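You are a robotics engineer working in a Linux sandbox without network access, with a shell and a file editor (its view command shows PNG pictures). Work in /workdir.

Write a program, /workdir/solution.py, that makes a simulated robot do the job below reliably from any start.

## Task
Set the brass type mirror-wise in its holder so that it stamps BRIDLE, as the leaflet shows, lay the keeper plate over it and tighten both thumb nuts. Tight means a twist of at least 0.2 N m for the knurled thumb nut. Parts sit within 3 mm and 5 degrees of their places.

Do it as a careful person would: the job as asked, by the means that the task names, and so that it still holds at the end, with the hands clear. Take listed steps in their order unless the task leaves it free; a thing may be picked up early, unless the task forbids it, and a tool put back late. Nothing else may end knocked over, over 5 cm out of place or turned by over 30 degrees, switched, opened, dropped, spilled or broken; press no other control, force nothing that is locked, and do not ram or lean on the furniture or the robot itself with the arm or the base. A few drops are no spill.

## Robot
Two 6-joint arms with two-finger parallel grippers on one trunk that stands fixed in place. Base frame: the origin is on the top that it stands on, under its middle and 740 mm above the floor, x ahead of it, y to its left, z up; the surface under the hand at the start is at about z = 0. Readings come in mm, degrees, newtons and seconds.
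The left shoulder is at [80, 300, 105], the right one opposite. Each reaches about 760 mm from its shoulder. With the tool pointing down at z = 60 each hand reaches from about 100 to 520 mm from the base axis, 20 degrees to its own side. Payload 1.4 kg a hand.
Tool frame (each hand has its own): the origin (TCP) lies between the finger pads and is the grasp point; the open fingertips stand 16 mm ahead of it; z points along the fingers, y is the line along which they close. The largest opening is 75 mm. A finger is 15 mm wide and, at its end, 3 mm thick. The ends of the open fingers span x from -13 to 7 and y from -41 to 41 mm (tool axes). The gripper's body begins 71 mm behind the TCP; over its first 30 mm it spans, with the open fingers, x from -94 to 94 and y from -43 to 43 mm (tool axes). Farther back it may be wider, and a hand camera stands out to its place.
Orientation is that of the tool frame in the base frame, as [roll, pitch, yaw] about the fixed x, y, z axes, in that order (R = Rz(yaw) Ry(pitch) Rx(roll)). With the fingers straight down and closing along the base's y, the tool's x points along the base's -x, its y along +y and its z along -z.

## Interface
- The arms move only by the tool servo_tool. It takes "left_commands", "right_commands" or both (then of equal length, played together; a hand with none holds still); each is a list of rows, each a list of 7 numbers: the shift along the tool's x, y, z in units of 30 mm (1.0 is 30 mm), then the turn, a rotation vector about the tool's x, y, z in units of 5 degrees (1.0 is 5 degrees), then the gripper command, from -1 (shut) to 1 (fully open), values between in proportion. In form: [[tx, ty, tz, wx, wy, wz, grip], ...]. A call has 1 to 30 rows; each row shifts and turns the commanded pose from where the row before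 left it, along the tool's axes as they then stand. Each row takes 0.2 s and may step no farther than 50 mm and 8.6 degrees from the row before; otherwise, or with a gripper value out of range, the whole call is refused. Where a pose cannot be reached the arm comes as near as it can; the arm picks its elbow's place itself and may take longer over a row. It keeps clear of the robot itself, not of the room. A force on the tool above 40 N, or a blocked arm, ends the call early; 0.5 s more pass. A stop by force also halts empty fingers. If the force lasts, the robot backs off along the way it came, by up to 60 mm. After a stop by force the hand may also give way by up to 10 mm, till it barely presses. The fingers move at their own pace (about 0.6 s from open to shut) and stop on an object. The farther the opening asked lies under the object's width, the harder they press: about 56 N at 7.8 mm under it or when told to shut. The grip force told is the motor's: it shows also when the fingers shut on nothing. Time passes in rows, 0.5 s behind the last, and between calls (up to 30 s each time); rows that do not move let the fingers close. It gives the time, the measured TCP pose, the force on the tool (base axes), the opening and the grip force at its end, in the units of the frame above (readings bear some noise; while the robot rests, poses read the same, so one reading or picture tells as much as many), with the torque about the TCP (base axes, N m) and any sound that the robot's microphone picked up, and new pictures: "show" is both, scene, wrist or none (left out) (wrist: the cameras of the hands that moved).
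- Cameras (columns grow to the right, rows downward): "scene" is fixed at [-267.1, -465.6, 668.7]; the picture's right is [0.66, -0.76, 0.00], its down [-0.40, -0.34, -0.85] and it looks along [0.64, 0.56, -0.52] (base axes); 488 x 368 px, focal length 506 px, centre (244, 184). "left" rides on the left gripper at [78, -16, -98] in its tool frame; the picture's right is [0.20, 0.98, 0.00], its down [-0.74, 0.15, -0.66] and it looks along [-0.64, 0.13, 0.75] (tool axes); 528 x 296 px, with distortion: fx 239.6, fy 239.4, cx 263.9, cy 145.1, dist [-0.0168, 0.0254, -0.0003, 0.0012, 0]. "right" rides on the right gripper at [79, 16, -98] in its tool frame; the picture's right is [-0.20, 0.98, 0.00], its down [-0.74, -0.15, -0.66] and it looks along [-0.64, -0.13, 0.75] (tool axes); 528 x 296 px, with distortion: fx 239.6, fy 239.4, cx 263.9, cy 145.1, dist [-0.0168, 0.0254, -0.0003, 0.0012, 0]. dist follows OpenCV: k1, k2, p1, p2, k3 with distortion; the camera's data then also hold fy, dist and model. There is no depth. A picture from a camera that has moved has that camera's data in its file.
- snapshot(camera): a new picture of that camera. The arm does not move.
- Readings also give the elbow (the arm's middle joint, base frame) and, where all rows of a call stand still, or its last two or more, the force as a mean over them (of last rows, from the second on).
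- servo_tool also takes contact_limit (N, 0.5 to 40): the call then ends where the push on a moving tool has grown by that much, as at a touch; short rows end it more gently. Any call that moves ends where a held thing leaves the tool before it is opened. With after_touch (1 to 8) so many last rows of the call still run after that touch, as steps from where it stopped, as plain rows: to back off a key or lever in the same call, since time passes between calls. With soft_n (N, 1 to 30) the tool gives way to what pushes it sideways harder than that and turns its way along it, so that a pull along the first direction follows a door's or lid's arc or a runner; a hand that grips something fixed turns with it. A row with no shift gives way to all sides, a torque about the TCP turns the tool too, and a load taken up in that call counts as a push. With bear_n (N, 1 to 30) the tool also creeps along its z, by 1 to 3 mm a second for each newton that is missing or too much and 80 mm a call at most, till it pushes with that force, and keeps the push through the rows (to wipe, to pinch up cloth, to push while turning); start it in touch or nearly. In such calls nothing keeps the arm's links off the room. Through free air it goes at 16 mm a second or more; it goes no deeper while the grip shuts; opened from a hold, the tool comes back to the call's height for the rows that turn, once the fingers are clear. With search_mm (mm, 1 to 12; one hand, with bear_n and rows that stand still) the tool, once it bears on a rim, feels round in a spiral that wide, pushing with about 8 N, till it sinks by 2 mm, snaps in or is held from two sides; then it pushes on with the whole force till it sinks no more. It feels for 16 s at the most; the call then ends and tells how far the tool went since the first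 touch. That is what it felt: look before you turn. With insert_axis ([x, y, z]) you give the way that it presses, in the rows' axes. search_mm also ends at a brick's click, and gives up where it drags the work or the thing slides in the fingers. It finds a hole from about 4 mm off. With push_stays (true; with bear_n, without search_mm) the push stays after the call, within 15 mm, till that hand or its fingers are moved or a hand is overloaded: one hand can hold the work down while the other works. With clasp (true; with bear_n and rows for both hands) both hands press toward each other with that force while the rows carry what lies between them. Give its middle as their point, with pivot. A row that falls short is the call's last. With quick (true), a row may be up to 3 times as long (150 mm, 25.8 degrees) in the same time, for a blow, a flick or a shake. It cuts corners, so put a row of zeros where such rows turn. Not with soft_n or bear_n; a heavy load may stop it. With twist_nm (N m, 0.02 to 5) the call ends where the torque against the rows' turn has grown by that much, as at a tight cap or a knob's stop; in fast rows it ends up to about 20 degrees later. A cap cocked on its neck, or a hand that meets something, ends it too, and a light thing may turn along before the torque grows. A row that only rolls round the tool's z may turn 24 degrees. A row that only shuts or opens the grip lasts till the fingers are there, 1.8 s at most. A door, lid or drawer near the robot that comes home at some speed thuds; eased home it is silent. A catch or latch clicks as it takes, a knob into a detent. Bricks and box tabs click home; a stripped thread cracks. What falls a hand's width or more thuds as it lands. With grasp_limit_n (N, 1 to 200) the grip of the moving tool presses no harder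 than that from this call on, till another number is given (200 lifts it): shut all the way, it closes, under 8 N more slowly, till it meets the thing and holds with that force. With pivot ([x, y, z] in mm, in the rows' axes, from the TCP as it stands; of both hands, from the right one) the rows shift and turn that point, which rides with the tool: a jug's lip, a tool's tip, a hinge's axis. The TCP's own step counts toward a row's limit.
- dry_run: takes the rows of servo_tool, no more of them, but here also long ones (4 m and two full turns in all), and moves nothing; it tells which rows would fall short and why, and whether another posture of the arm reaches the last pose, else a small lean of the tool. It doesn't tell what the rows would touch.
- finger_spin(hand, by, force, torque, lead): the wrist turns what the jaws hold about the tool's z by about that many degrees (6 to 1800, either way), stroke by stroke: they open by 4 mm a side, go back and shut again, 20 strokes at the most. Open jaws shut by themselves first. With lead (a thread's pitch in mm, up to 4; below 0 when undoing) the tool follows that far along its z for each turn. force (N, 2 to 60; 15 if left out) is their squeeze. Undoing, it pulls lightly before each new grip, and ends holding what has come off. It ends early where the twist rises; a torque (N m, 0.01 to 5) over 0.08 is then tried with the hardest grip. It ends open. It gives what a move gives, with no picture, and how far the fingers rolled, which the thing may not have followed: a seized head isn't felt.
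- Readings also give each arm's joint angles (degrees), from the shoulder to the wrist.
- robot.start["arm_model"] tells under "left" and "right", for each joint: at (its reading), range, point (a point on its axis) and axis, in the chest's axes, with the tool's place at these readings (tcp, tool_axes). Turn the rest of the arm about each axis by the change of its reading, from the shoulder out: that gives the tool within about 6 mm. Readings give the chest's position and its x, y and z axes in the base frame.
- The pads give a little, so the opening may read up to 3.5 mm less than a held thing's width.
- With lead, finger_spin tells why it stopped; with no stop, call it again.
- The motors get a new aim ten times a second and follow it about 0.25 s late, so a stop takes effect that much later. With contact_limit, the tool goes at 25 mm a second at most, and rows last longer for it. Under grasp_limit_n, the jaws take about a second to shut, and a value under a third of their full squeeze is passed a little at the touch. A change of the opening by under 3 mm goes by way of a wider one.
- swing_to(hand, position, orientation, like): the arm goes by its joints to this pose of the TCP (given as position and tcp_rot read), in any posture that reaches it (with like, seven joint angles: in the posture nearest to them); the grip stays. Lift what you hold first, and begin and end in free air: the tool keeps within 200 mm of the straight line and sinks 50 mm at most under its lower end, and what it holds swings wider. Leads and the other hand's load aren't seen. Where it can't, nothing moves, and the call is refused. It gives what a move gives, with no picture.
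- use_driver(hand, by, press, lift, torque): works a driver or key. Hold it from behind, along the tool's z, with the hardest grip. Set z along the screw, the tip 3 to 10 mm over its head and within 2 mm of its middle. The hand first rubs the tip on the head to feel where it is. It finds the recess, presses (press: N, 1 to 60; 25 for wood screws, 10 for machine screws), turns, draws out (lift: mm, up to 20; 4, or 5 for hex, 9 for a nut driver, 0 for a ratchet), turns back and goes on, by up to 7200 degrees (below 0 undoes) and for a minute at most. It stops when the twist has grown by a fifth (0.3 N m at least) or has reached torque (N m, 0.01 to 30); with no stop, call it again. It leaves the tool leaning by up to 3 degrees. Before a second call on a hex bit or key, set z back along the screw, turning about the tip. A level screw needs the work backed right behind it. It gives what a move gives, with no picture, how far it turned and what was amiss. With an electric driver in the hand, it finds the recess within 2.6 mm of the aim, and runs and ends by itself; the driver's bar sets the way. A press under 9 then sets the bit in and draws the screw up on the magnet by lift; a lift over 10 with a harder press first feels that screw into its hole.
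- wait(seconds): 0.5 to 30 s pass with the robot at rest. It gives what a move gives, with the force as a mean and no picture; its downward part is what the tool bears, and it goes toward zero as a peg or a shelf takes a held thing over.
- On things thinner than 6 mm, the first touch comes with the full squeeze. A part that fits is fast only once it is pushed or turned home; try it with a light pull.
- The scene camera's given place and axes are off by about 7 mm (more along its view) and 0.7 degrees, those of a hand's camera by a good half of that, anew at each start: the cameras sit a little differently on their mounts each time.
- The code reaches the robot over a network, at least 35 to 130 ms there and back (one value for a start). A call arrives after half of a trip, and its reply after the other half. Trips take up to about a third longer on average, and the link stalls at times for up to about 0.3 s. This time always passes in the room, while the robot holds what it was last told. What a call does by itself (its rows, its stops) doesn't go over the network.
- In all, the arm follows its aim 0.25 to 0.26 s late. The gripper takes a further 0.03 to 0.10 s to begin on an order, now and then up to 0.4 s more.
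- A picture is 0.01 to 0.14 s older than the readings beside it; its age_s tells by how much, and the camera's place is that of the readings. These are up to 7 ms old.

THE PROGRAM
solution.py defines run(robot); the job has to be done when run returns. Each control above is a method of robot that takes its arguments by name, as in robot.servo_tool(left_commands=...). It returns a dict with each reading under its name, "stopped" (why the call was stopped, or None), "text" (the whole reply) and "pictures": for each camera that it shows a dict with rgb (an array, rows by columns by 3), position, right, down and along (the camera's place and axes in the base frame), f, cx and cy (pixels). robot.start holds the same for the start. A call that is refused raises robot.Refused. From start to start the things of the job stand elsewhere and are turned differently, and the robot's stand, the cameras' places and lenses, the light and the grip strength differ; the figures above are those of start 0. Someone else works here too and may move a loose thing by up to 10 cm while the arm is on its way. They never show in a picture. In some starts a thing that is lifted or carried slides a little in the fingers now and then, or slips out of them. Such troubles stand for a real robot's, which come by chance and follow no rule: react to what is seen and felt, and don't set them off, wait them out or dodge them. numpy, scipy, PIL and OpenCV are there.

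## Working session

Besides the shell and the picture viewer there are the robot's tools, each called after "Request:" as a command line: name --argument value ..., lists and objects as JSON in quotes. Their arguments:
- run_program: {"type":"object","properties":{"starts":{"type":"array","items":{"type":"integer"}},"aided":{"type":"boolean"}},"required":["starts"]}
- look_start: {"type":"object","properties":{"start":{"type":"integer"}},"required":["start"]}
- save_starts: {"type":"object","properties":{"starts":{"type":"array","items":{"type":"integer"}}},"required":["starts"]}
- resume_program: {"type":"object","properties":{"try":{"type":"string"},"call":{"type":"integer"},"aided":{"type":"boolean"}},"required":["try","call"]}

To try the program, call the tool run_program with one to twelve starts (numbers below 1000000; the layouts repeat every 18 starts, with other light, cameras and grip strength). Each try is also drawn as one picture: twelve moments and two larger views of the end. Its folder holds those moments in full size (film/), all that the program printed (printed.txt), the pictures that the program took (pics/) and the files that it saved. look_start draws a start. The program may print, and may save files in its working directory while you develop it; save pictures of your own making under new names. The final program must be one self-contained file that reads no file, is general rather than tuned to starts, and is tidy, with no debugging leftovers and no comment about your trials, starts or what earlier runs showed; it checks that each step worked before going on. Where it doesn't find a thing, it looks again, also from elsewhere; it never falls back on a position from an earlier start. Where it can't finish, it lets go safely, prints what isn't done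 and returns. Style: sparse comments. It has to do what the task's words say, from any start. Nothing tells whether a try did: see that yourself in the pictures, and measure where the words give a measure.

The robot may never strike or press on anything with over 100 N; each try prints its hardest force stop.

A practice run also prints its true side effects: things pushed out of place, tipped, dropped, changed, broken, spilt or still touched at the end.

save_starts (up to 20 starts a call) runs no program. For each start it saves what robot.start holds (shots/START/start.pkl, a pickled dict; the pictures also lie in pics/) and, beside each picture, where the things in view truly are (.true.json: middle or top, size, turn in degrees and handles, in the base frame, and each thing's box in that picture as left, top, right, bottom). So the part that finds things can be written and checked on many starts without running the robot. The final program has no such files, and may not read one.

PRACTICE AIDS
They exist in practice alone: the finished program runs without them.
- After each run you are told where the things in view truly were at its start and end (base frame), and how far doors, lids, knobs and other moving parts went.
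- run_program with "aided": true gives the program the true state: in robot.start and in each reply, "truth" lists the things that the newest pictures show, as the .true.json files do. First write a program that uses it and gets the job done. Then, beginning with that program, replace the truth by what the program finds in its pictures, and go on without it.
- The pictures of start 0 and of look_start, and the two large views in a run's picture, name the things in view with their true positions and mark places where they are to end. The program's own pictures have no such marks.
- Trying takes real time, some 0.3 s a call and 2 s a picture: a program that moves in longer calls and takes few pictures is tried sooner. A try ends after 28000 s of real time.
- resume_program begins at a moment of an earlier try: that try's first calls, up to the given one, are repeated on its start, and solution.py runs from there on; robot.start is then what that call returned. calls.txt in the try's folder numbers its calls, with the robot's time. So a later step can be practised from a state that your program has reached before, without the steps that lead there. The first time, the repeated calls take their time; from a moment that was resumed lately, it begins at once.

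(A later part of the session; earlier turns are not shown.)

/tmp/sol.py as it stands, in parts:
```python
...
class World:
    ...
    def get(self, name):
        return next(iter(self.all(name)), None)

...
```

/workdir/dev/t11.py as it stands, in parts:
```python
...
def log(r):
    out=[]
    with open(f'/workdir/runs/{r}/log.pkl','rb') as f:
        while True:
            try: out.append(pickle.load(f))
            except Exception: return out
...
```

```bash
cd /workdir; for s in 0 5 11; do echo == $s; cut -c1-200 runs/013_start$s/printed.txt | tail -n 42; done
```

```text
== 0
  [0] pic 1 l 1.0s 
  [0] pic 2 r 0.5s 
  [5] pic 3 r 1.3s holder 0.9,-2.2,-0.5,1 | leaflet@534,135,-90 | E 0.0,-2.7,-0.1,1 | L 1.5,-2.8,-0.1,0 | nut -0.2,-1.7,-0.2,0 hints [('block', [493.0, 310.0])]
[5] pick nut left at [477.8  205.35] grasp [ 0.  0. 90.] cost 0
  [8] pic 4 l 0.6s holder 0.7,-2.0,-0.5,1 | E -0.1,-2.9,-0.1,1 | nut 0.2,-1.3,-0.3,0 hints [('block', [490.0, 310.0]), ('block', [439.0, 435.0])]
    [9] move [-0.37 -1.18 -1.11 -0.56 -2.06  0.9 ] -> [ 1.6  -0.88  5.56 -0.31 -0.95 -0.21] F [1.2 0.2 0.7] 
    [10] move [ 1.6  -0.88  5.56 -0.31 -0.95 -0.21] -> [-0.55 -0.48  0.05 -0.21  0.05  0.18] F [ 1.3  0.  -0.1] 
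    [11] move [ -0.55  -0.48 -47.5   -0.21   0.05   0.18] -> [-3.03 -0.   -7.63 -0.03  0.86 -0.03] F [-1.   0.4  0. ] {'contact_limit': 22}
    [12] move [ -3.03  -0.   -12.63  -0.03   0.86  -0.03] -> [ 0.89  0.66  1.07  0.09 -0.04  0.07] F [-0.3  0.4 -0.3] 
    [14] move [ 0.    0.   55.18  0.    0.    0.  ] -> [ 0.81  0.42  7.77 -0.09 -0.7   0.11] F [-1.3  0.2 -0.8] 
    [15] move [0.   0.   7.91 0.   0.   0.  ] -> [-1.28 -0.37 -0.94  0.1   0.2  -0.11] F [-0.2 -0.2 -0.5] 
[0, 10, 20, 30, 40, 50, 60, 70, 80, 90, 100, 240, 250, 260, 270, 280, 290, 300, 310, 320, 330, 340, 350]
100 [  3.98  15.35 101.2   60.57  89.77 105.73]
Traceback (most recent call last):
  File "solution.py", line 1716, in run
    if job.world.sure('nut') and abs(job.world.get('nut').pose[1, 3] - 207) < 20: nut_test(job)
                                                                                  ~~~~~~~~^^^^^
  File "solution.py", line 1729, in nut_test
    job.hover(arm, aim(37, y0)); arm.lower(aim(STUD_TOP + 8, y0)); job.look(arm); print(held_state(arm), arm.opening); checkpoint(job, 'over stud')
    ~~~~~~~~~^^^^^^^^^^^^^^^^^^
  File "solution.py", line 1458, in hover
    self.use(arm).travel(q)
    ~~~~~~~~~~~~~~~~~~~~^^^
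  File "solution.py", line 1147, in travel
    if self.play(self.poses_along(path), 1):
       ~~~~~~~~~^^^^^^^^^^^^^^^^^^^^^^^^^^^
  File "solution.py", line 1117, in play
    if self.call('servo_tool', **{self.name + '_commands': rows[first:first + 30]}, **wanted):
       ~~~~~~~~~^^^^^^^^^^^^^^^^^^^^^^^^^^^^^^^^^^^^^^^^^^^^^^^^^^^^^^^^^^^^^^^^^^^^^^^^^^^^^
  File "solution.py", line 1129, in call
    raise Setback(f'{thing.title} slipped out of the hand')
<run_path>.Setback: the nut slipped out of the hand
calls 17 real 58s of which robot 55s
== 5
  [0] pic 1 l 0.5s 
  [0] pic 2 r 0.5s 
  [5] pic 3 r 1.5s holder -13.9,5.2,-0.5,-1 | leaflet@566,96,-94 | nut -14.6,5.6,-0.2,0 | nut -11.4,7.2,-0.2,0 hints [('block', [445.0, 325.0]), ('block', [529.0, 260.0])]
  [7] pic 4 r 0.7s holder -12.1,5.7,-0.6,0 | nut -12.4,5.1,-0.2,0 | plate -12.3,4.7,-0.5,0 | E -12.1,4.1,-0.1,0 hints [('block', [445.0, 325.0]), ('block', [529.0, 260.0])]
[7] choose_grasp 
Traceback (most recent call last):
  File "solution.py", line 1717, in run
    else: plate_test(job)
          ~~~~~~~~~~^^^^^
  File "solution.py", line 1739, in plate_test
    arm, place = job.fetch(job.find_plate, lambda: [job.on_holder(0, PLATE_SEAT, yaw) for yaw in (0, 180)])
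                 ~~~~~~~~~^^^^^^^^^^^^^^^^^^^^^^^^^^^^^^^^^^^^^^^^^^^^^^^^^^^^^^^^^^^^^^^^^^^^^^^^^^^^^^^^^
  File "solution.py", line 1532, in fetch
    if not thing.hand and not self.pick(thing, *self.choose_grasp(thing, places())):
                                                ~~~~~~~~~~~~~~~~~^^^^^^^^^^^^^^^^^
  File "solution.py", line 1688, in g
    print(f'[{REC.n}] {name}', show(*a, **k)); t = time.time() - REC.inside; r = f(self, *a, **k); t = time.time() - REC.inside - t
                                                                                 ~^^^^^^^^^^^^^^^
  File "solution.py", line 1452, in choose_grasp
    raise Setback(f'no hand can take {thing.title}')
<run_path>.Setback: no hand can take the plate
calls 7 real 21s of which robot 18s
== 11
  [0] pic 1 l 0.9s 
  [0] pic 2 r 0.5s 
  [5] pic 3 r 1.0s holder 7.8,-5.8,-0.5,-4 | leaflet@511,428,-95
  [7] pic 4 r 0.7s holder 14.8,-6.1,-0.5,-2 | plate 16.2,-0.8,-0.5,-2 | nut 16.8,1.9,-0.2,0 hints [('block', [448.0, -174.0]), ('block', [243.0, 344.0])]
[7] choose_grasp 
Traceback (most recent call last):
  File "solution.py", line 1717, in run
    else: plate_test(job)
          ~~~~~~~~~~^^^^^
  File "solution.py", line 1739, in plate_test
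    arm, place = job.fetch(job.find_plate, lambda: [job.on_holder(0, PLATE_SEAT, yaw) for yaw in (0, 180)])
                 ~~~~~~~~~^^^^^^^^^^^^^^^^^^^^^^^^^^^^^^^^^^^^^^^^^^^^^^^^^^^^^^^^^^^^^^^^^^^^^^^^^^^^^^^^^
  File "solution.py", line 1532, in fetch
    if not thing.hand and not self.pick(thing, *self.choose_grasp(thing, places())):
                                                ~~~~~~~~~~~~~~~~~^^^^^^^^^^^^^^^^^
  File "solution.py", line 1688, in g
    print(f'[{REC.n}] {name}', show(*a, **k)); t = time.time() - REC.inside; r = f(self, *a, **k); t = time.time() - REC.inside - t
                                                                                 ~^^^^^^^^^^^^^^^
  File "solution.py", line 1442, in choose_grasp
    raise Setback(f'no hand can reach the place of {thing.title}')
<run_path>.Setback: no hand can reach the place of the plate
calls 7 real 21s of which robot 18s
```

```bash
cd /workdir/dev; python3 - <<'E'
from t11 import *
for s in (0,5,11):
    L=log(f'013_start{s}'); print(s, L[0][2]['real']%1000, L[-1][2]['real']%1000)
L=log('013_start0')
for i in range(12,len(L)):
    r=L[i][2]; print(i, len(L[i][1].get('left_commands',[])), r['time_s'], r['left_position'], r['left_tcp_rot'], r['left_gripper_width'], r['left_finger_force'], r['stopped'], [k for k in r if k not in L[5][2]], r['text'].split('\n')[-1][:150])
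E
python3 rp.py 013_start11 2 2 3 4; cp /tmp/m.png /tmp/m1.png
```

```text
0 38.744625091552734 97.06745934486389
5 38.77692103385925 59.276275396347046
11 38.75087928771973 59.29249119758606
12 1 25.5 [478.9, 204.2, 27.4] [-177.3, -0.6, -89.1] 43.4 0.1 None ["left joints allow a turn about the tool's z of"] chest axes: [[1.0, 0.0, 0.0], [0.0, 1.0, 0.0], [0.0, 0.0, 1.0]]
13 4 27.1 [478.8, 203.9, 27.3] [-177.4, -0.7, -89.0] 26.3 55.8 None ["left joints allow a turn about the tool's z of"] chest axes: [[1.0, 0.0, 0.0], [0.0, 1.0, 0.0], [0.0, 0.0, 1.0]]
14 3 28.3 [477.6, 203.5, 74.6] [-178.1, -0.6, -89.1] 26.3 56.1 None ["left joints allow a turn about the tool's z of"] chest axes: [[1.0, 0.0, 0.0], [0.0, 1.0, 0.0], [0.0, 0.0, 1.0]]
15 1 29.1 [478.8, 203.9, 83.5] [-177.9, -0.7, -89.0] 26.3 55.9 None ["left joints allow a turn about the tool's z of"] chest axes: [[1.0, 0.0, 0.0], [0.0, 1.0, 0.0], [0.0, 0.0, 1.0]]
16 3 30.4 [416.1, 233.3, 87.3] [-177.3, -1.0, -78.5] 0.0 41.5 None ["left joints allow a turn about the tool's z of"] chest axes: [[1.0, 0.0, 0.0], [0.0, 1.0, 0.0], [0.0, 0.0, 1.0]]
17 3 31.8 [415.1, 233.1, 87.0] [-177.3, -1.2, -78.3] 34.0 0.1 None ["left joints allow a turn about the tool's z of"] chest axes: [[1.0, 0.0, 0.0], [0.0, 1.0, 0.0], [0.0, 0.0, 1.0]]
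3 holder 7.8,-5.8,-0.5,-4 | leaflet@511,428,-95
4 holder 14.8,-6.1,-0.5,-2 | plate 16.2,-0.8,-0.5,-2 | nut 16.8,1.9,-0.2,0 hints [('block', [448.0, -174.0]), ('block', [243.0, 344.0])]
```

View /tmp/m1.png

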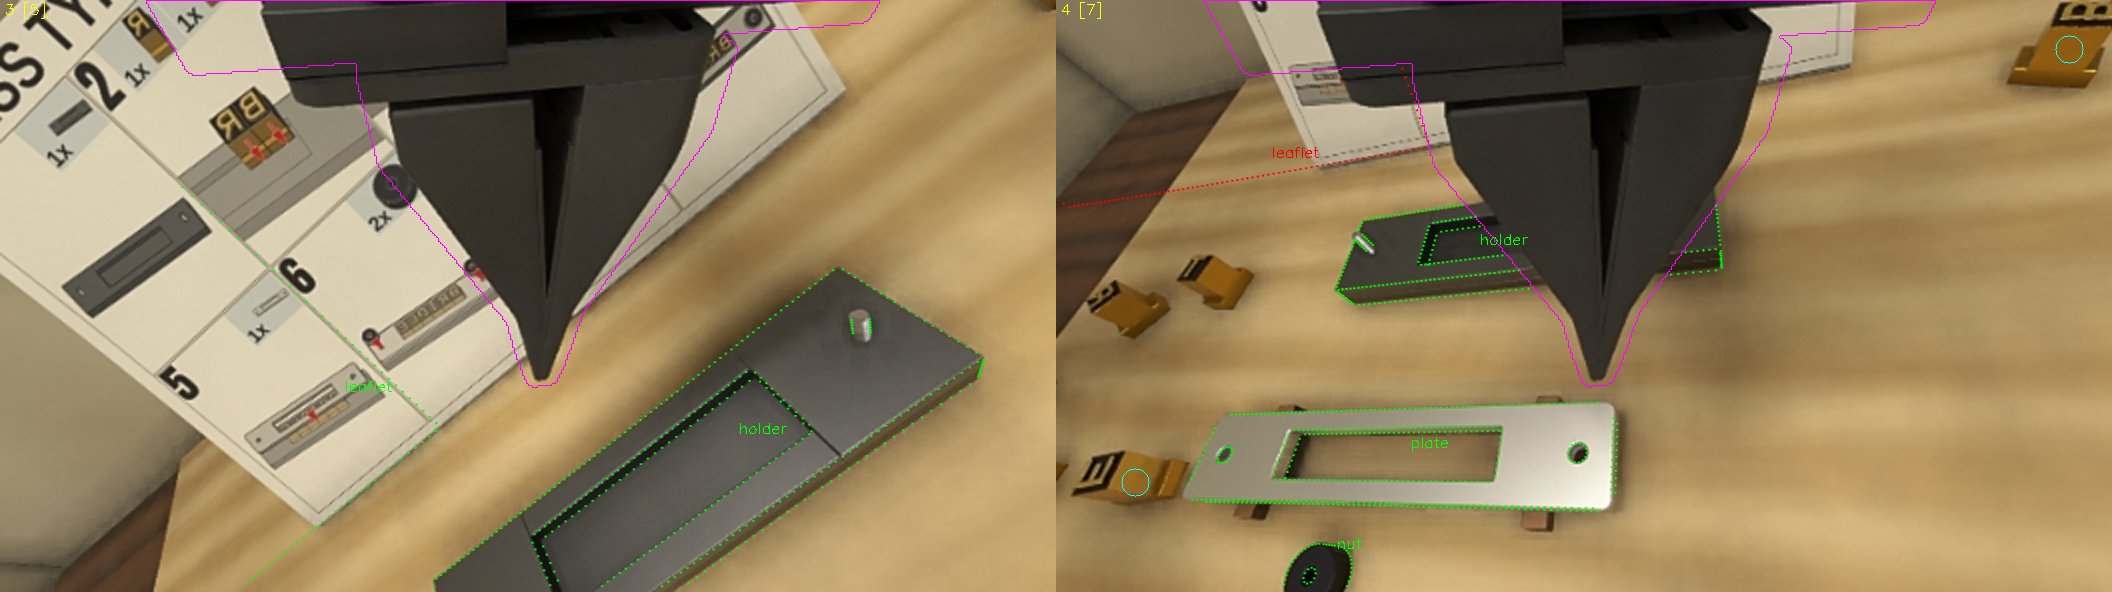

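View /workdir/runs/013_start0/film.png

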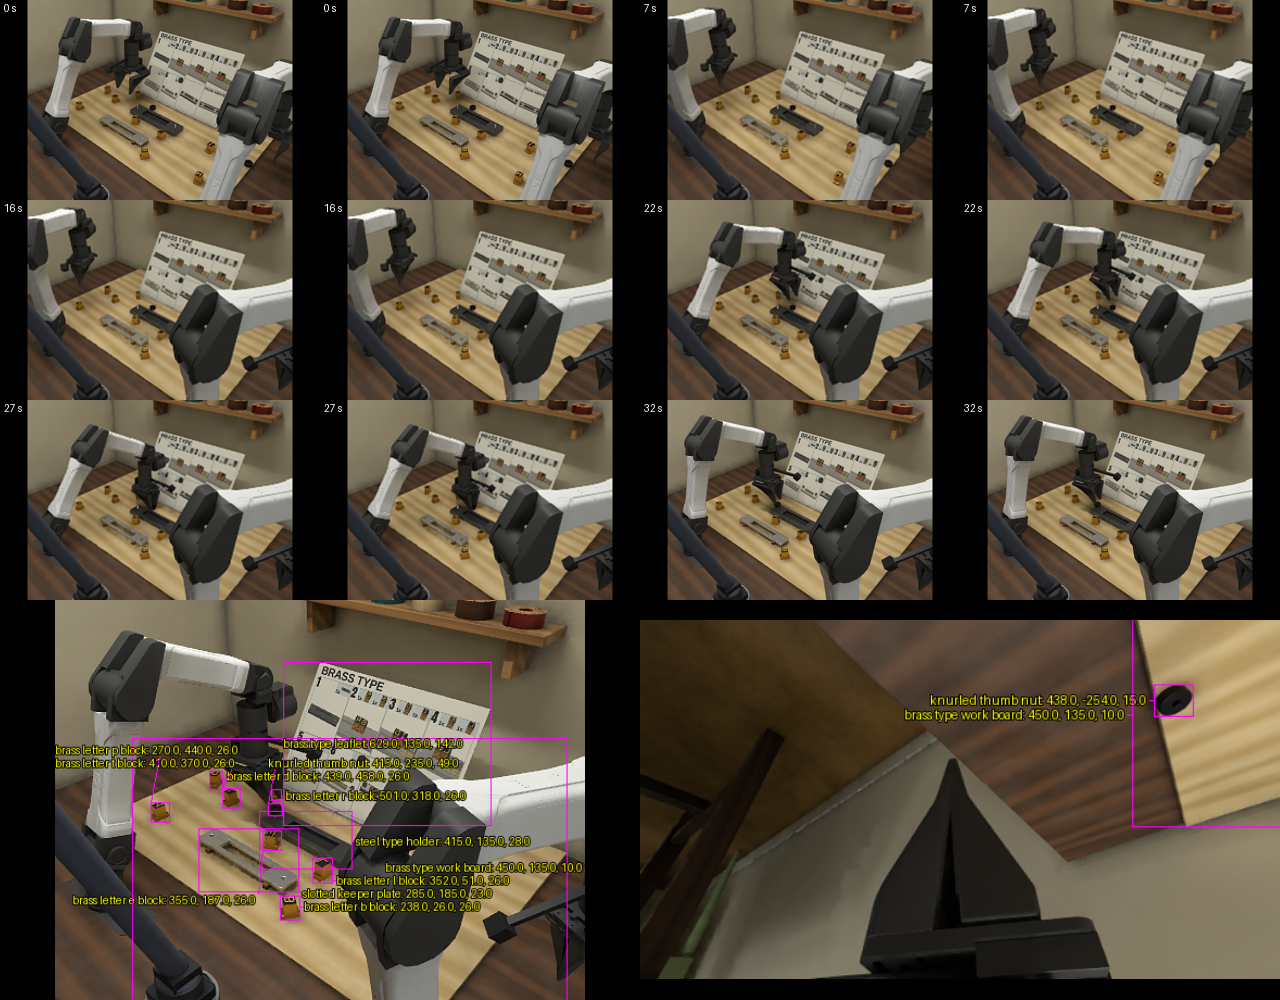

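```bash
cd /workdir; ls; wc -l src/*.py dev/*.py; ls runs
```

```text
dev
lay.py
pics
runs
shots
solution.py
src
start0
   182 src/a_geom.py
   192 src/b_shapes.py
   277 src/c_vision.py
   340 src/d_world.py
   249 src/e_arm.py
   292 src/f_job.py
    60 src/g_steps.py
    72 dev/base.py
     6 dev/build.py
   115 dev/fit0.py
    40 dev/kin0.py
    43 dev/lib.py
    13 dev/mont.py
     8 dev/mp.py
    23 dev/rp.py
    14 dev/t1.py
    13 dev/t10.py
    30 dev/t11.py
    50 dev/t2.py
    19 dev/t3.py
    25 dev/t4.py
    18 dev/t5.py
    50 dev/t6.py
    10 dev/t7.py
    17 dev/t8.py
    23 dev/t9.py
    32 dev/vis0.py
   100 dev/wrap.py
    16 dev/x1.py
    23 dev/x2.py
    23 dev/x3.py
     9 dev/x4.py
    39 dev/x5.py
  2423 total
002_start1
003_start0
004_start0
005_start0
006_start0
006_start1
007_start0
008_start0
009_start0
010_start0
011_start0
011_start2
012_start2
013_start0
013_start11
013_start5
```

```bash
cd /workdir; cat src/a_geom.py src/b_shapes.py
```

```text
"""Sets the brass type mirror-wise in its holder, lays the keeper plate over it and tightens both thumb nuts.

The hand cameras fit models of the parts to their pictures. One Kalman filter keeps the parts' poses together with
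each arm's kinematic errors, so the arms calibrate themselves as they work. Lengths are in mm, angles in degrees.
"""
import functools
import itertools

import cv2
import numpy as np
from scipy.spatial.transform import Rotation

WORD = 'BRIDLE'


class Setback(Exception):
    """A step did not work; the job takes stock and goes on."""


# ---------------------------------------------------------------- geometry

norm = np.linalg.norm
UP, DOWN = np.array([0, 0, 1.]), np.diag([-1., 1., -1.])


def rot(axis, angle):
    c, s = np.cos(np.radians(angle)), np.sin(np.radians(angle))
    i, j = {'x': (1, 2), 'y': (2, 0), 'z': (0, 1)}[axis]
    R = np.eye(3)
    R[i, i], R[i, j], R[j, i], R[j, j] = c, -s, s, c
    return R


def pose(p=(0, 0, 0), R=np.eye(3)):
    T = np.eye(4)
    T[:3, :3], T[:3, 3] = R, p
    return T


def inv(T):
    return pose(-T[:3, :3].T @ T[:3, 3], T[:3, :3].T)


def carry(T, points):
    return np.asarray(points, float) @ T[:3, :3].T + T[:3, 3]


def turn(vector):
    return cv2.Rodrigues(np.radians(np.asarray(vector, float)))[0]


def turn_of(T):
    return np.degrees(Rotation.from_matrix(T[:3, :3]).as_rotvec())


def twist(d):
    return pose(d[:3], turn(d[3:]))


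def twist_of(T):
    return np.r_[T[:3, 3], turn_of(T)]


def adjoint(T):
    R, A = T[:3, :3], np.zeros((6, 6))
    A[:3, :3], A[3:, 3:], A[:3, 3:] = R, R, np.radians(np.cross(T[:3, 3], R.T).T)
    return A


def shifted(T, by):
    return pose(T[:3, 3] + by, T[:3, :3])


def raised(T, dz):
    return shifted(T, (0, 0, dz))


def swung(T, R, centre):
    return pose(centre + R @ (T[:3, 3] - centre), R @ T[:3, :3])


def heading(T):
    return np.degrees(np.arctan2(T[1, 0], T[0, 0]))


def flat(x, y, z, yaw):
    return pose((x, y, z), rot('z', yaw))


def wrap(angle):
    return (angle + 180) % 360 - 180


def grid(*axes):
    return np.stack(np.meshgrid(*axes, indexing='ij'), -1).reshape(-1, len(axes)).astype(float)


# ---------------------------------------------------------------- arm kinematics

Q_MIN = np.array([-148., -88, 2, -88, 2, -118])
Q_MAX = np.array([173., 118, 175, 88, 178, 118])
Q_HOME = np.array([0., 26, 75, 80, 90, 0])
Q_PARK = np.array([-25., -8, 102, 78, 90, 0])
SHOULDER, UPPER_ARM, FOREARM, WRIST = 20., 264., np.array([245., 0, 60]), np.array([0, 0, -74.])
TOOL_OFFSET = np.array([44., 0, 166.3])


def arm_base(side):
    return np.array([60., 300 * side, 105])


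def links(q, side):
    """Elbow point, wrist frame and tool frame; side is 1 for the left arm and -1 for the right."""
    plane = rot('z', -side * q[0])
    elbow = arm_base(side) + plane @ ((SHOULDER, 0, 0) + rot('y', q[1])[:, 2] * UPPER_ARM)
    pitch = plane @ rot('y', q[1] + q[2] + q[3] - 180)
    wrist = elbow + plane @ rot('y', q[1] + q[2] - 90) @ FOREARM + pitch @ WRIST
    R = pitch @ rot('x', side * (q[4] - 90)) @ rot('z', side * q[5]) @ DOWN
    return elbow, pose(wrist, pitch), pose(wrist + R @ TOOL_OFFSET, R)


def forward(q, side):
    return links(q, side)[2]


def inverse(T, side):
    wrist = T[:3, 3] - T[:3, :3] @ TOOL_OFFSET - arm_base(side)
    azimuth = np.degrees(np.arctan2(wrist[1], wrist[0]))
    M = rot('z', -azimuth) @ T[:3, :3] @ DOWN
    pitch, roll, spin = np.degrees([np.arctan2(M[0, 2], M[2, 2]), np.arcsin(np.clip(-M[1, 2], -1, 1)),
                                    np.arctan2(M[1, 0], M[1, 1])])
    tip = np.array([np.hypot(*wrist[:2]) - SHOULDER, 0, wrist[2]]) - rot('y', pitch) @ WRIST
    fore = norm(FOREARM)
    cosine = (tip @ tip - UPPER_ARM ** 2 - fore ** 2) / (2 * UPPER_ARM * fore)
    if abs(cosine) > 1:
        return None
    bend = np.arccos(cosine)
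    q2 = np.degrees(np.arctan2(tip[0], tip[2]) - np.arctan2(fore * np.sin(bend), UPPER_ARM + fore * cosine))
    q3 = np.degrees(bend + np.arctan2(FOREARM[2], FOREARM[0]))
    return np.array([-side * azimuth, q2, q3, pitch + 180 - q2 - q3, 90 + side * roll, side * spin])


def in_range(q, margin):
    return q is not None and (q > Q_MIN + margin).all() and (q < Q_MAX - margin).all() and q[2] > 26 + margin


ARM_DOUBT = np.r_[1, 1, 1, 3, 3, 3, 5, 5, 5, .5, .5, 1, 1, .7, .7, 3, 3, 5, .35, .35, .35, .6, .6, .6, .2, .2, .2]
MOUNT, PLAY = slice(15, 21), slice(21, 27)


class Calibration:
    """An arm's errors: joint offsets, shift and tilt of its base, sag, the camera's mount, and local play."""

    def __init__(self, side, drawn_mount, errors):
        self.side, self.drawn_mount, self.errors = side, drawn_mount, errors
        home, moved = (forward(Q_HOME + dq, side)[:3, 3] for dq in (0, errors[:6]))
        self.base = swung(pose(errors[6:9] + home - moved), turn((*errors[9:11], 0)), home)
        self.mount, self.play = drawn_mount @ twist(errors[MOUNT]), twist(errors[PLAY])

    def changed(self, by):
        return Calibration(self.side, self.drawn_mount, self.errors + by)

    def offsets(self, q):
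        upper, fore, pitch, roll = np.sin(np.radians([q[1], q[1] + q[2] - 14, q[1:4].sum() - 180, q[4] - 90]))
        return self.errors[:6] + np.r_[0, self.errors[11:15] * (upper + fore / 2 - .9, fore - 1, pitch, roll), 0]

    def tool(self, q):
        return self.base @ forward(q + self.offsets(q), self.side) @ self.play

    def camera(self, q):
        return self.tool(q) @ self.mount

    def joints(self, T, margin=3.0):
        """The joint readings that put the true tool at T, or None."""
        q = inverse(inv(self.base) @ T @ inv(self.play), self.side)
        if q is not None:
            q = q - self.offsets(q - self.errors[:6])
        return q if in_range(q, margin) else None

    def camera_slopes(self, q):
        back = inv(self.camera(q))
        return np.array([twist_of(back @ self.changed(.01 * d).camera(q)) / .01 for d in np.eye(len(self.errors))]).T
# ---------------------------------------------------------------- shapes of the parts

BOARD, BOARD_CENTRE, BOARD_SIZE = 9.0, np.array([0, 35]), np.array([400, 280])
POCKET_FLOOR, POCKET_RIM, PLATE_SEAT, STUD_TOP, TYPE_TOP = 10.0, 19.2, 19.8, 37.0, 44.0
PLATE_REST, PLATE_THICK, STUD_SPACING = 9.5, 8.0, 100.0
LEAFLET_LEAN = 62


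def line(a, b, step=2.0, trim=1.0):
    """Edge samples: rows of point and direction."""
    a, b = np.array(a, float), np.array(b, float)
    length = norm(b - a)
    n = max(1, round((length - 2 * trim) / step))
    along = trim + (np.arange(n) + .5) / n * (length - 2 * trim)
    return np.c_[a + np.outer(along / length, b - a), np.tile((b - a) / length, (n, 1))]


def frame(x, y, z, step=2.0, trim=1.0):
    corners = [(x, y, z), (-x, y, z), (-x, -y, z), (x, -y, z)]
    return [line(corners[i - 1], corners[i], step, trim) for i in range(4)]


def posts(x, y, z0, z1, step=2.0):
    return [line((a * x, b * y, z0), (a * x, b * y, z1), step) for a in (1, -1) for b in (1, -1)]


def ring(x, z, radius, n):
    t = np.arange(n) * 2 * np.pi / n
    return np.c_[x + radius * np.cos(t), radius * np.sin(t), np.full(n, z), -np.sin(t), np.cos(t), np.zeros(n)]


def box(x, y, z0, z1, at=0.0):
    return (at - x, -y, z0), (at + x, y, z1)


def walls(outer, inner, z0, z1):
    (X, Y), (x, y) = outer, inner
    return [((x, -Y, z0), (X, Y, z1)), ((-X, -Y, z0), (-x, Y, z1)),
            ((-X, y, z0), (X, Y, z1)), ((-X, -Y, z0), (X, -y, z1))]


class Shape:
    """Edges to look for and boxes that fill the part; cylinders are (x, radius, bottom, top, with rims)."""

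    def __init__(self, edges, boxes, cylinders=(), step=10):
        self.edges, self.boxes, self.cylinders = np.vstack(edges), np.array(boxes, float), cylinders
        self.lo, self.hi = self.boxes[:, 0].min(0), self.boxes[:, 1].max(0)
        self.centre = (self.lo + self.hi) / 2
        self.points = np.vstack([grid(*[np.linspace(a, b, 2 + int((b - a) // step)) for a, b in zip(*corners)])
                                 for corners in self.boxes])

    def outline(self, eye):
        rows = [self.edges]
        for x, radius, z0, z1, rims in self.cylinders:
            away = eye[:2] - (x, 0)
            spread = np.arccos(min(1, radius / (norm(away) + 1e-6)))
            for t in np.arctan2(away[1], away[0]) + np.array([spread, -spread]):
                foot = (x + radius * np.cos(t), radius * np.sin(t))
                rows.append(line((*foot, z0), (*foot, z1)))
            if rims:
                near, far = (z0, z1) if eye[2] > z1 else (z1, z0)
                rim = ring(x, far, radius, 44)
                rim[((rim[:, :2] - (x, 0)) * (eye[:2] - rim[:, :2])).sum(1) > 0, 2] = near
                rows.append(rim)
        rows = np.vstack(rows)
        return rows[~self.hides(rows[:, :3], eye, -0.45)]

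    def hides(self, points, eye, grow):
        ray = eye - points
        ray[np.abs(ray) < 1e-6] = 1e-6
        a = (self.boxes[:, None, 0] - grow - points) / ray
        b = (self.boxes[:, None, 1] + grow - points) / ray
        enter, leave = np.minimum(a, b).max(2), np.maximum(a, b).min(2)
        return ((leave > np.maximum(enter, 0)) & (enter < 1)).any(0)

    def distance(self, points):
        out = np.maximum(self.boxes[:, None, 0] - points, points - self.boxes[:, None, 1])
        return (norm(np.maximum(out, 0), axis=2) + np.minimum(out.max(2), 0)).min(0)


def bow(x, top, bottom, width):
    """A bowl that leaves the stem at top and comes back to it at bottom."""
    t = np.linspace(0, np.pi, 13)
    arc = np.c_[x - width * np.sin(t), (top + bottom) / 2 + (top - bottom) / 2 * np.cos(t)]
    return [(5.8, top), *arc, (5.8, bottom)]


STEM = [(5.8, -7.2), (5.8, 7.2)]
STROKES = {
    'B': [STEM, bow(.5, 7.2, .4, 4.9), bow(-.5, .4, -7.2, 5.1)],
    'R': [STEM, bow(0, 7.2, -.5, 5), [(-.6, -1.2), (-5.5, -7)]],
    'I': [[(0, -7.2), (0, 7.2)], [(-2.9, 7.2), (2.9, 7.2)], [(-2.9, -7.2), (2.9, -7.2)]],
    'D': [STEM, bow(1, 7.2, -7.2, 6.7)],
    'L': [STEM, [(5.8, -7.2), (-5.7, -7.2)]],
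    'E': [STEM, [(5.8, 7.2), (-5.7, 7.2)], [(5.8, 0), (-2.8, 0)], [(5.8, -7.2), (-5.7, -7.2)]],
    'H': [STEM, [(-5.8, -7.2), (-5.8, 7.2)], [(-5.8, 0), (5.8, 0)]],
    'P': [STEM, bow(-.5, 7.2, -1.2, 5.2)],
    'T': [[(0, -7.2), (0, 7.2)], [(-5.8, 7.2), (5.8, 7.2)]],
}
FACE_HEIGHT, FACE_PITCH = 33.7, 0.65
FACE_X, FACE_Y = np.arange(-13, 14) * FACE_PITCH, np.arange(-14, 15) * FACE_PITCH


def draw_letter(strokes):
    """The mirrored letter at 10 pixels a millimetre, centred on pixel 110."""
    image = np.zeros((221, 221), np.uint8)
    for stroke in strokes:
        for a, b in zip(np.array(stroke[:-1], float), np.array(stroke[1:], float)):
            d = (b - a) / norm(b - a) * 1.4
            n, cap = np.array([-d[1], d[0]]), d if norm(b - a) > 3 else d / 3
            corners = np.array([a - cap + n, b + cap + n, b + cap - n, a - cap - n])
            cv2.fillConvexPoly(image, np.round(corners * 10 + 110).astype(np.int32), 1)
    return image


def letter_edges(image):
    rows = []
    for contour in cv2.findContours(image, cv2.RETR_LIST, cv2.CHAIN_APPROX_NONE)[0]:
        p = (contour[:, 0] - 110) / 10
        d = np.roll(p, -6, 0) - np.roll(p, 6, 0)
        keep = np.flatnonzero(norm(d, axis=1) > 1.15)[::20]
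        rows += [(*p[i], FACE_HEIGHT, *(d[i] / norm(d[i])), 0) for i in keep]
    return np.array(rows)


def letter_template(image):
    soft = cv2.GaussianBlur(image.astype(np.float32), (0, 0), 6)
    return soft[np.ix_(np.round(FACE_Y * 10 + 110).astype(int), np.round(FACE_X * 10 + 110).astype(int))]


def block_shape(extra=()):
    x, y, shoulder, neck, face = 9.8, 15.8, 9.7, 10.8, 31.5
    edges = frame(x, y, 0) + frame(x, neck, face) + posts(x, neck, shoulder, face) + posts(x, y, 0, shoulder)
    for s in (1, -1):
        edges += [line((-x, s * y, shoulder), (x, s * y, shoulder))]
        edges += [line((a, s * neck, shoulder), (a, s * y, shoulder)) for a in (x, -x)]
    return Shape(edges + list(extra), [box(10, 16, 0, 9.8), box(10, 11, 0, 31.6), box(7, 8, 0, 33.8)], step=12)


LETTERS = {name: draw_letter(strokes) for name, strokes in STROKES.items()}
TEMPLATES = {name: letter_template(image) for name, image in LETTERS.items()}
BLOCKS = {name: block_shape([letter_edges(image)]) for name, image in LETTERS.items()}
PLAIN_BLOCK = block_shape()
BLOCK_RESTS = [pose((*-(R @ PLAIN_BLOCK.centre)[:2], -(PLAIN_BLOCK.points @ R[2]).min()), R)
               for R in (np.eye(3), rot('y', 90), rot('x', 102.8), rot('x', 180))]
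HOLDER = Shape(frame(118, 28.9, POCKET_RIM, 3) + frame(118, 28.9, 0, 4) + posts(118, 28.9, 0, POCKET_RIM)
               + frame(61.5, 16.75, POCKET_RIM, 3) + frame(61.5, 16.75, POCKET_FLOOR, 4),
               [box(118, 29, 0, POCKET_FLOOR)] + walls((118, 29), (61.5, 16.75), 0, POCKET_RIM)
               + [box(2.1, 2.1, 0, STUD_TOP, x) for x in (STUD_SPACING, -STUD_SPACING)],
               [(x, 2.8, POCKET_RIM + 1, STUD_TOP - 2, False) for x in (STUD_SPACING, -STUD_SPACING)], step=30)
PLATE = Shape(frame(115.75, 22.6, 7.9, 3, 6) + frame(115.75, 22.6, 0, 3, 6) + frame(62.3, 12.7, 7.9, 3)
              + frame(62.3, 12.7, 0, 3) + [ring(x, 7.9, 4.3, 14) for x in (STUD_SPACING, -STUD_SPACING)],
              walls((116, 22.9), (62.3, 12.6), 0, PLATE_THICK), step=20)
NUT = Shape([ring(0, 11.5, 3.1, 10)], [box(12.3, 4, 0, 11.6), box(4, 12.3, 0, 11.6), box(9.1, 9.1, 0, 11.6)],
            [(0, 13, 0, 11.5, True)], step=30)
LEAFLET = Shape([line((-210, 2, 0), (210, 2, 0), 6)] + [line((x, 2, 0), (x, 200, 0), 6) for x in (210, -210)],
                [((-210, 0, -130), (210, 297, 0))], step=500)
POLE = Shape([line((0, 0, 0), (0, 0, 9))], [box(50, 50, 0, 100), box(30, 30, 0, 600)], step=500)

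# The hand in the tool frame. A finger's section at each z: its back edge in x and its thickness.
FINGERTIP = 16.0
FINGER = [(FINGERTIP, -7, 2.6), (8, -14, 4.1), (0, -21, 5.5), (-11, -30, 7.5), (-26, -43, 14), (-42, -62, 20.6),
          (-53, -94, 26), (-66, -94, 26)]


def finger_points(opening, side, sections):
    return np.array([(x, side * (opening / 2 + y), z) for z, back, thick in sections
                     for x in np.linspace(back, 7, 2 + int((7 - back) // (6 if z > -20 else 20))) for y in (0, thick)])


@functools.lru_cache(None)
def hand_points(opening):
    z, back, thick = np.array(FINGER[::-1]).T
    sections = [(h, np.interp(h, z, back), np.interp(h, z, thick)) for h in (*range(16, -21, -4), -30, -42, -53)]
    return np.vstack([finger_points(opening, side, sections) for side in (1, -1)])


def arm_balls(q, side):
    """Balls (centre, radius) round the forearm, the wrist, the hand's body and its camera."""
    elbow, wrist, T = links(q, side)
    hand = [(-44, 0, -130), *grid((-64, -20), (-30, 30), (-85,)), (80, -16 * side, -98), (30, 0, -115)]
    return np.c_[np.r_[np.linspace(elbow, carry(wrist, -WRIST), 5)[:-1] + (0, 0, 20),
                       carry(wrist, [(0, 0, 0), (45, 0, 0), (35, 0, 45), -WRIST]), carry(T, hand)],
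                 (55,) * 4 + (44,) * 4 + (42, 33, 33, 33, 33, 28, 25)]


def finger_shape(opening):
    rows = np.vstack([line((7, 2.63, 16), (7, 7.48, -10.8), 2.5), line((7, 7.48, -10.8), (7, 20.57, -42), 2.5, 3),
                      line((7, 0, 16), (-6.8, 0, 16)), line((-6.8, 0, 16), (-53.2, 2.5, -38), 4, 3),
                      line((7, 0, 16), (7, 2.63, 16), .8, .5)])
    rows[:, 1] += opening / 2
    return Shape([rows, rows * (1, -1, 1, 1, -1, 1)], [box(.1, .1, 0, .1)])
```

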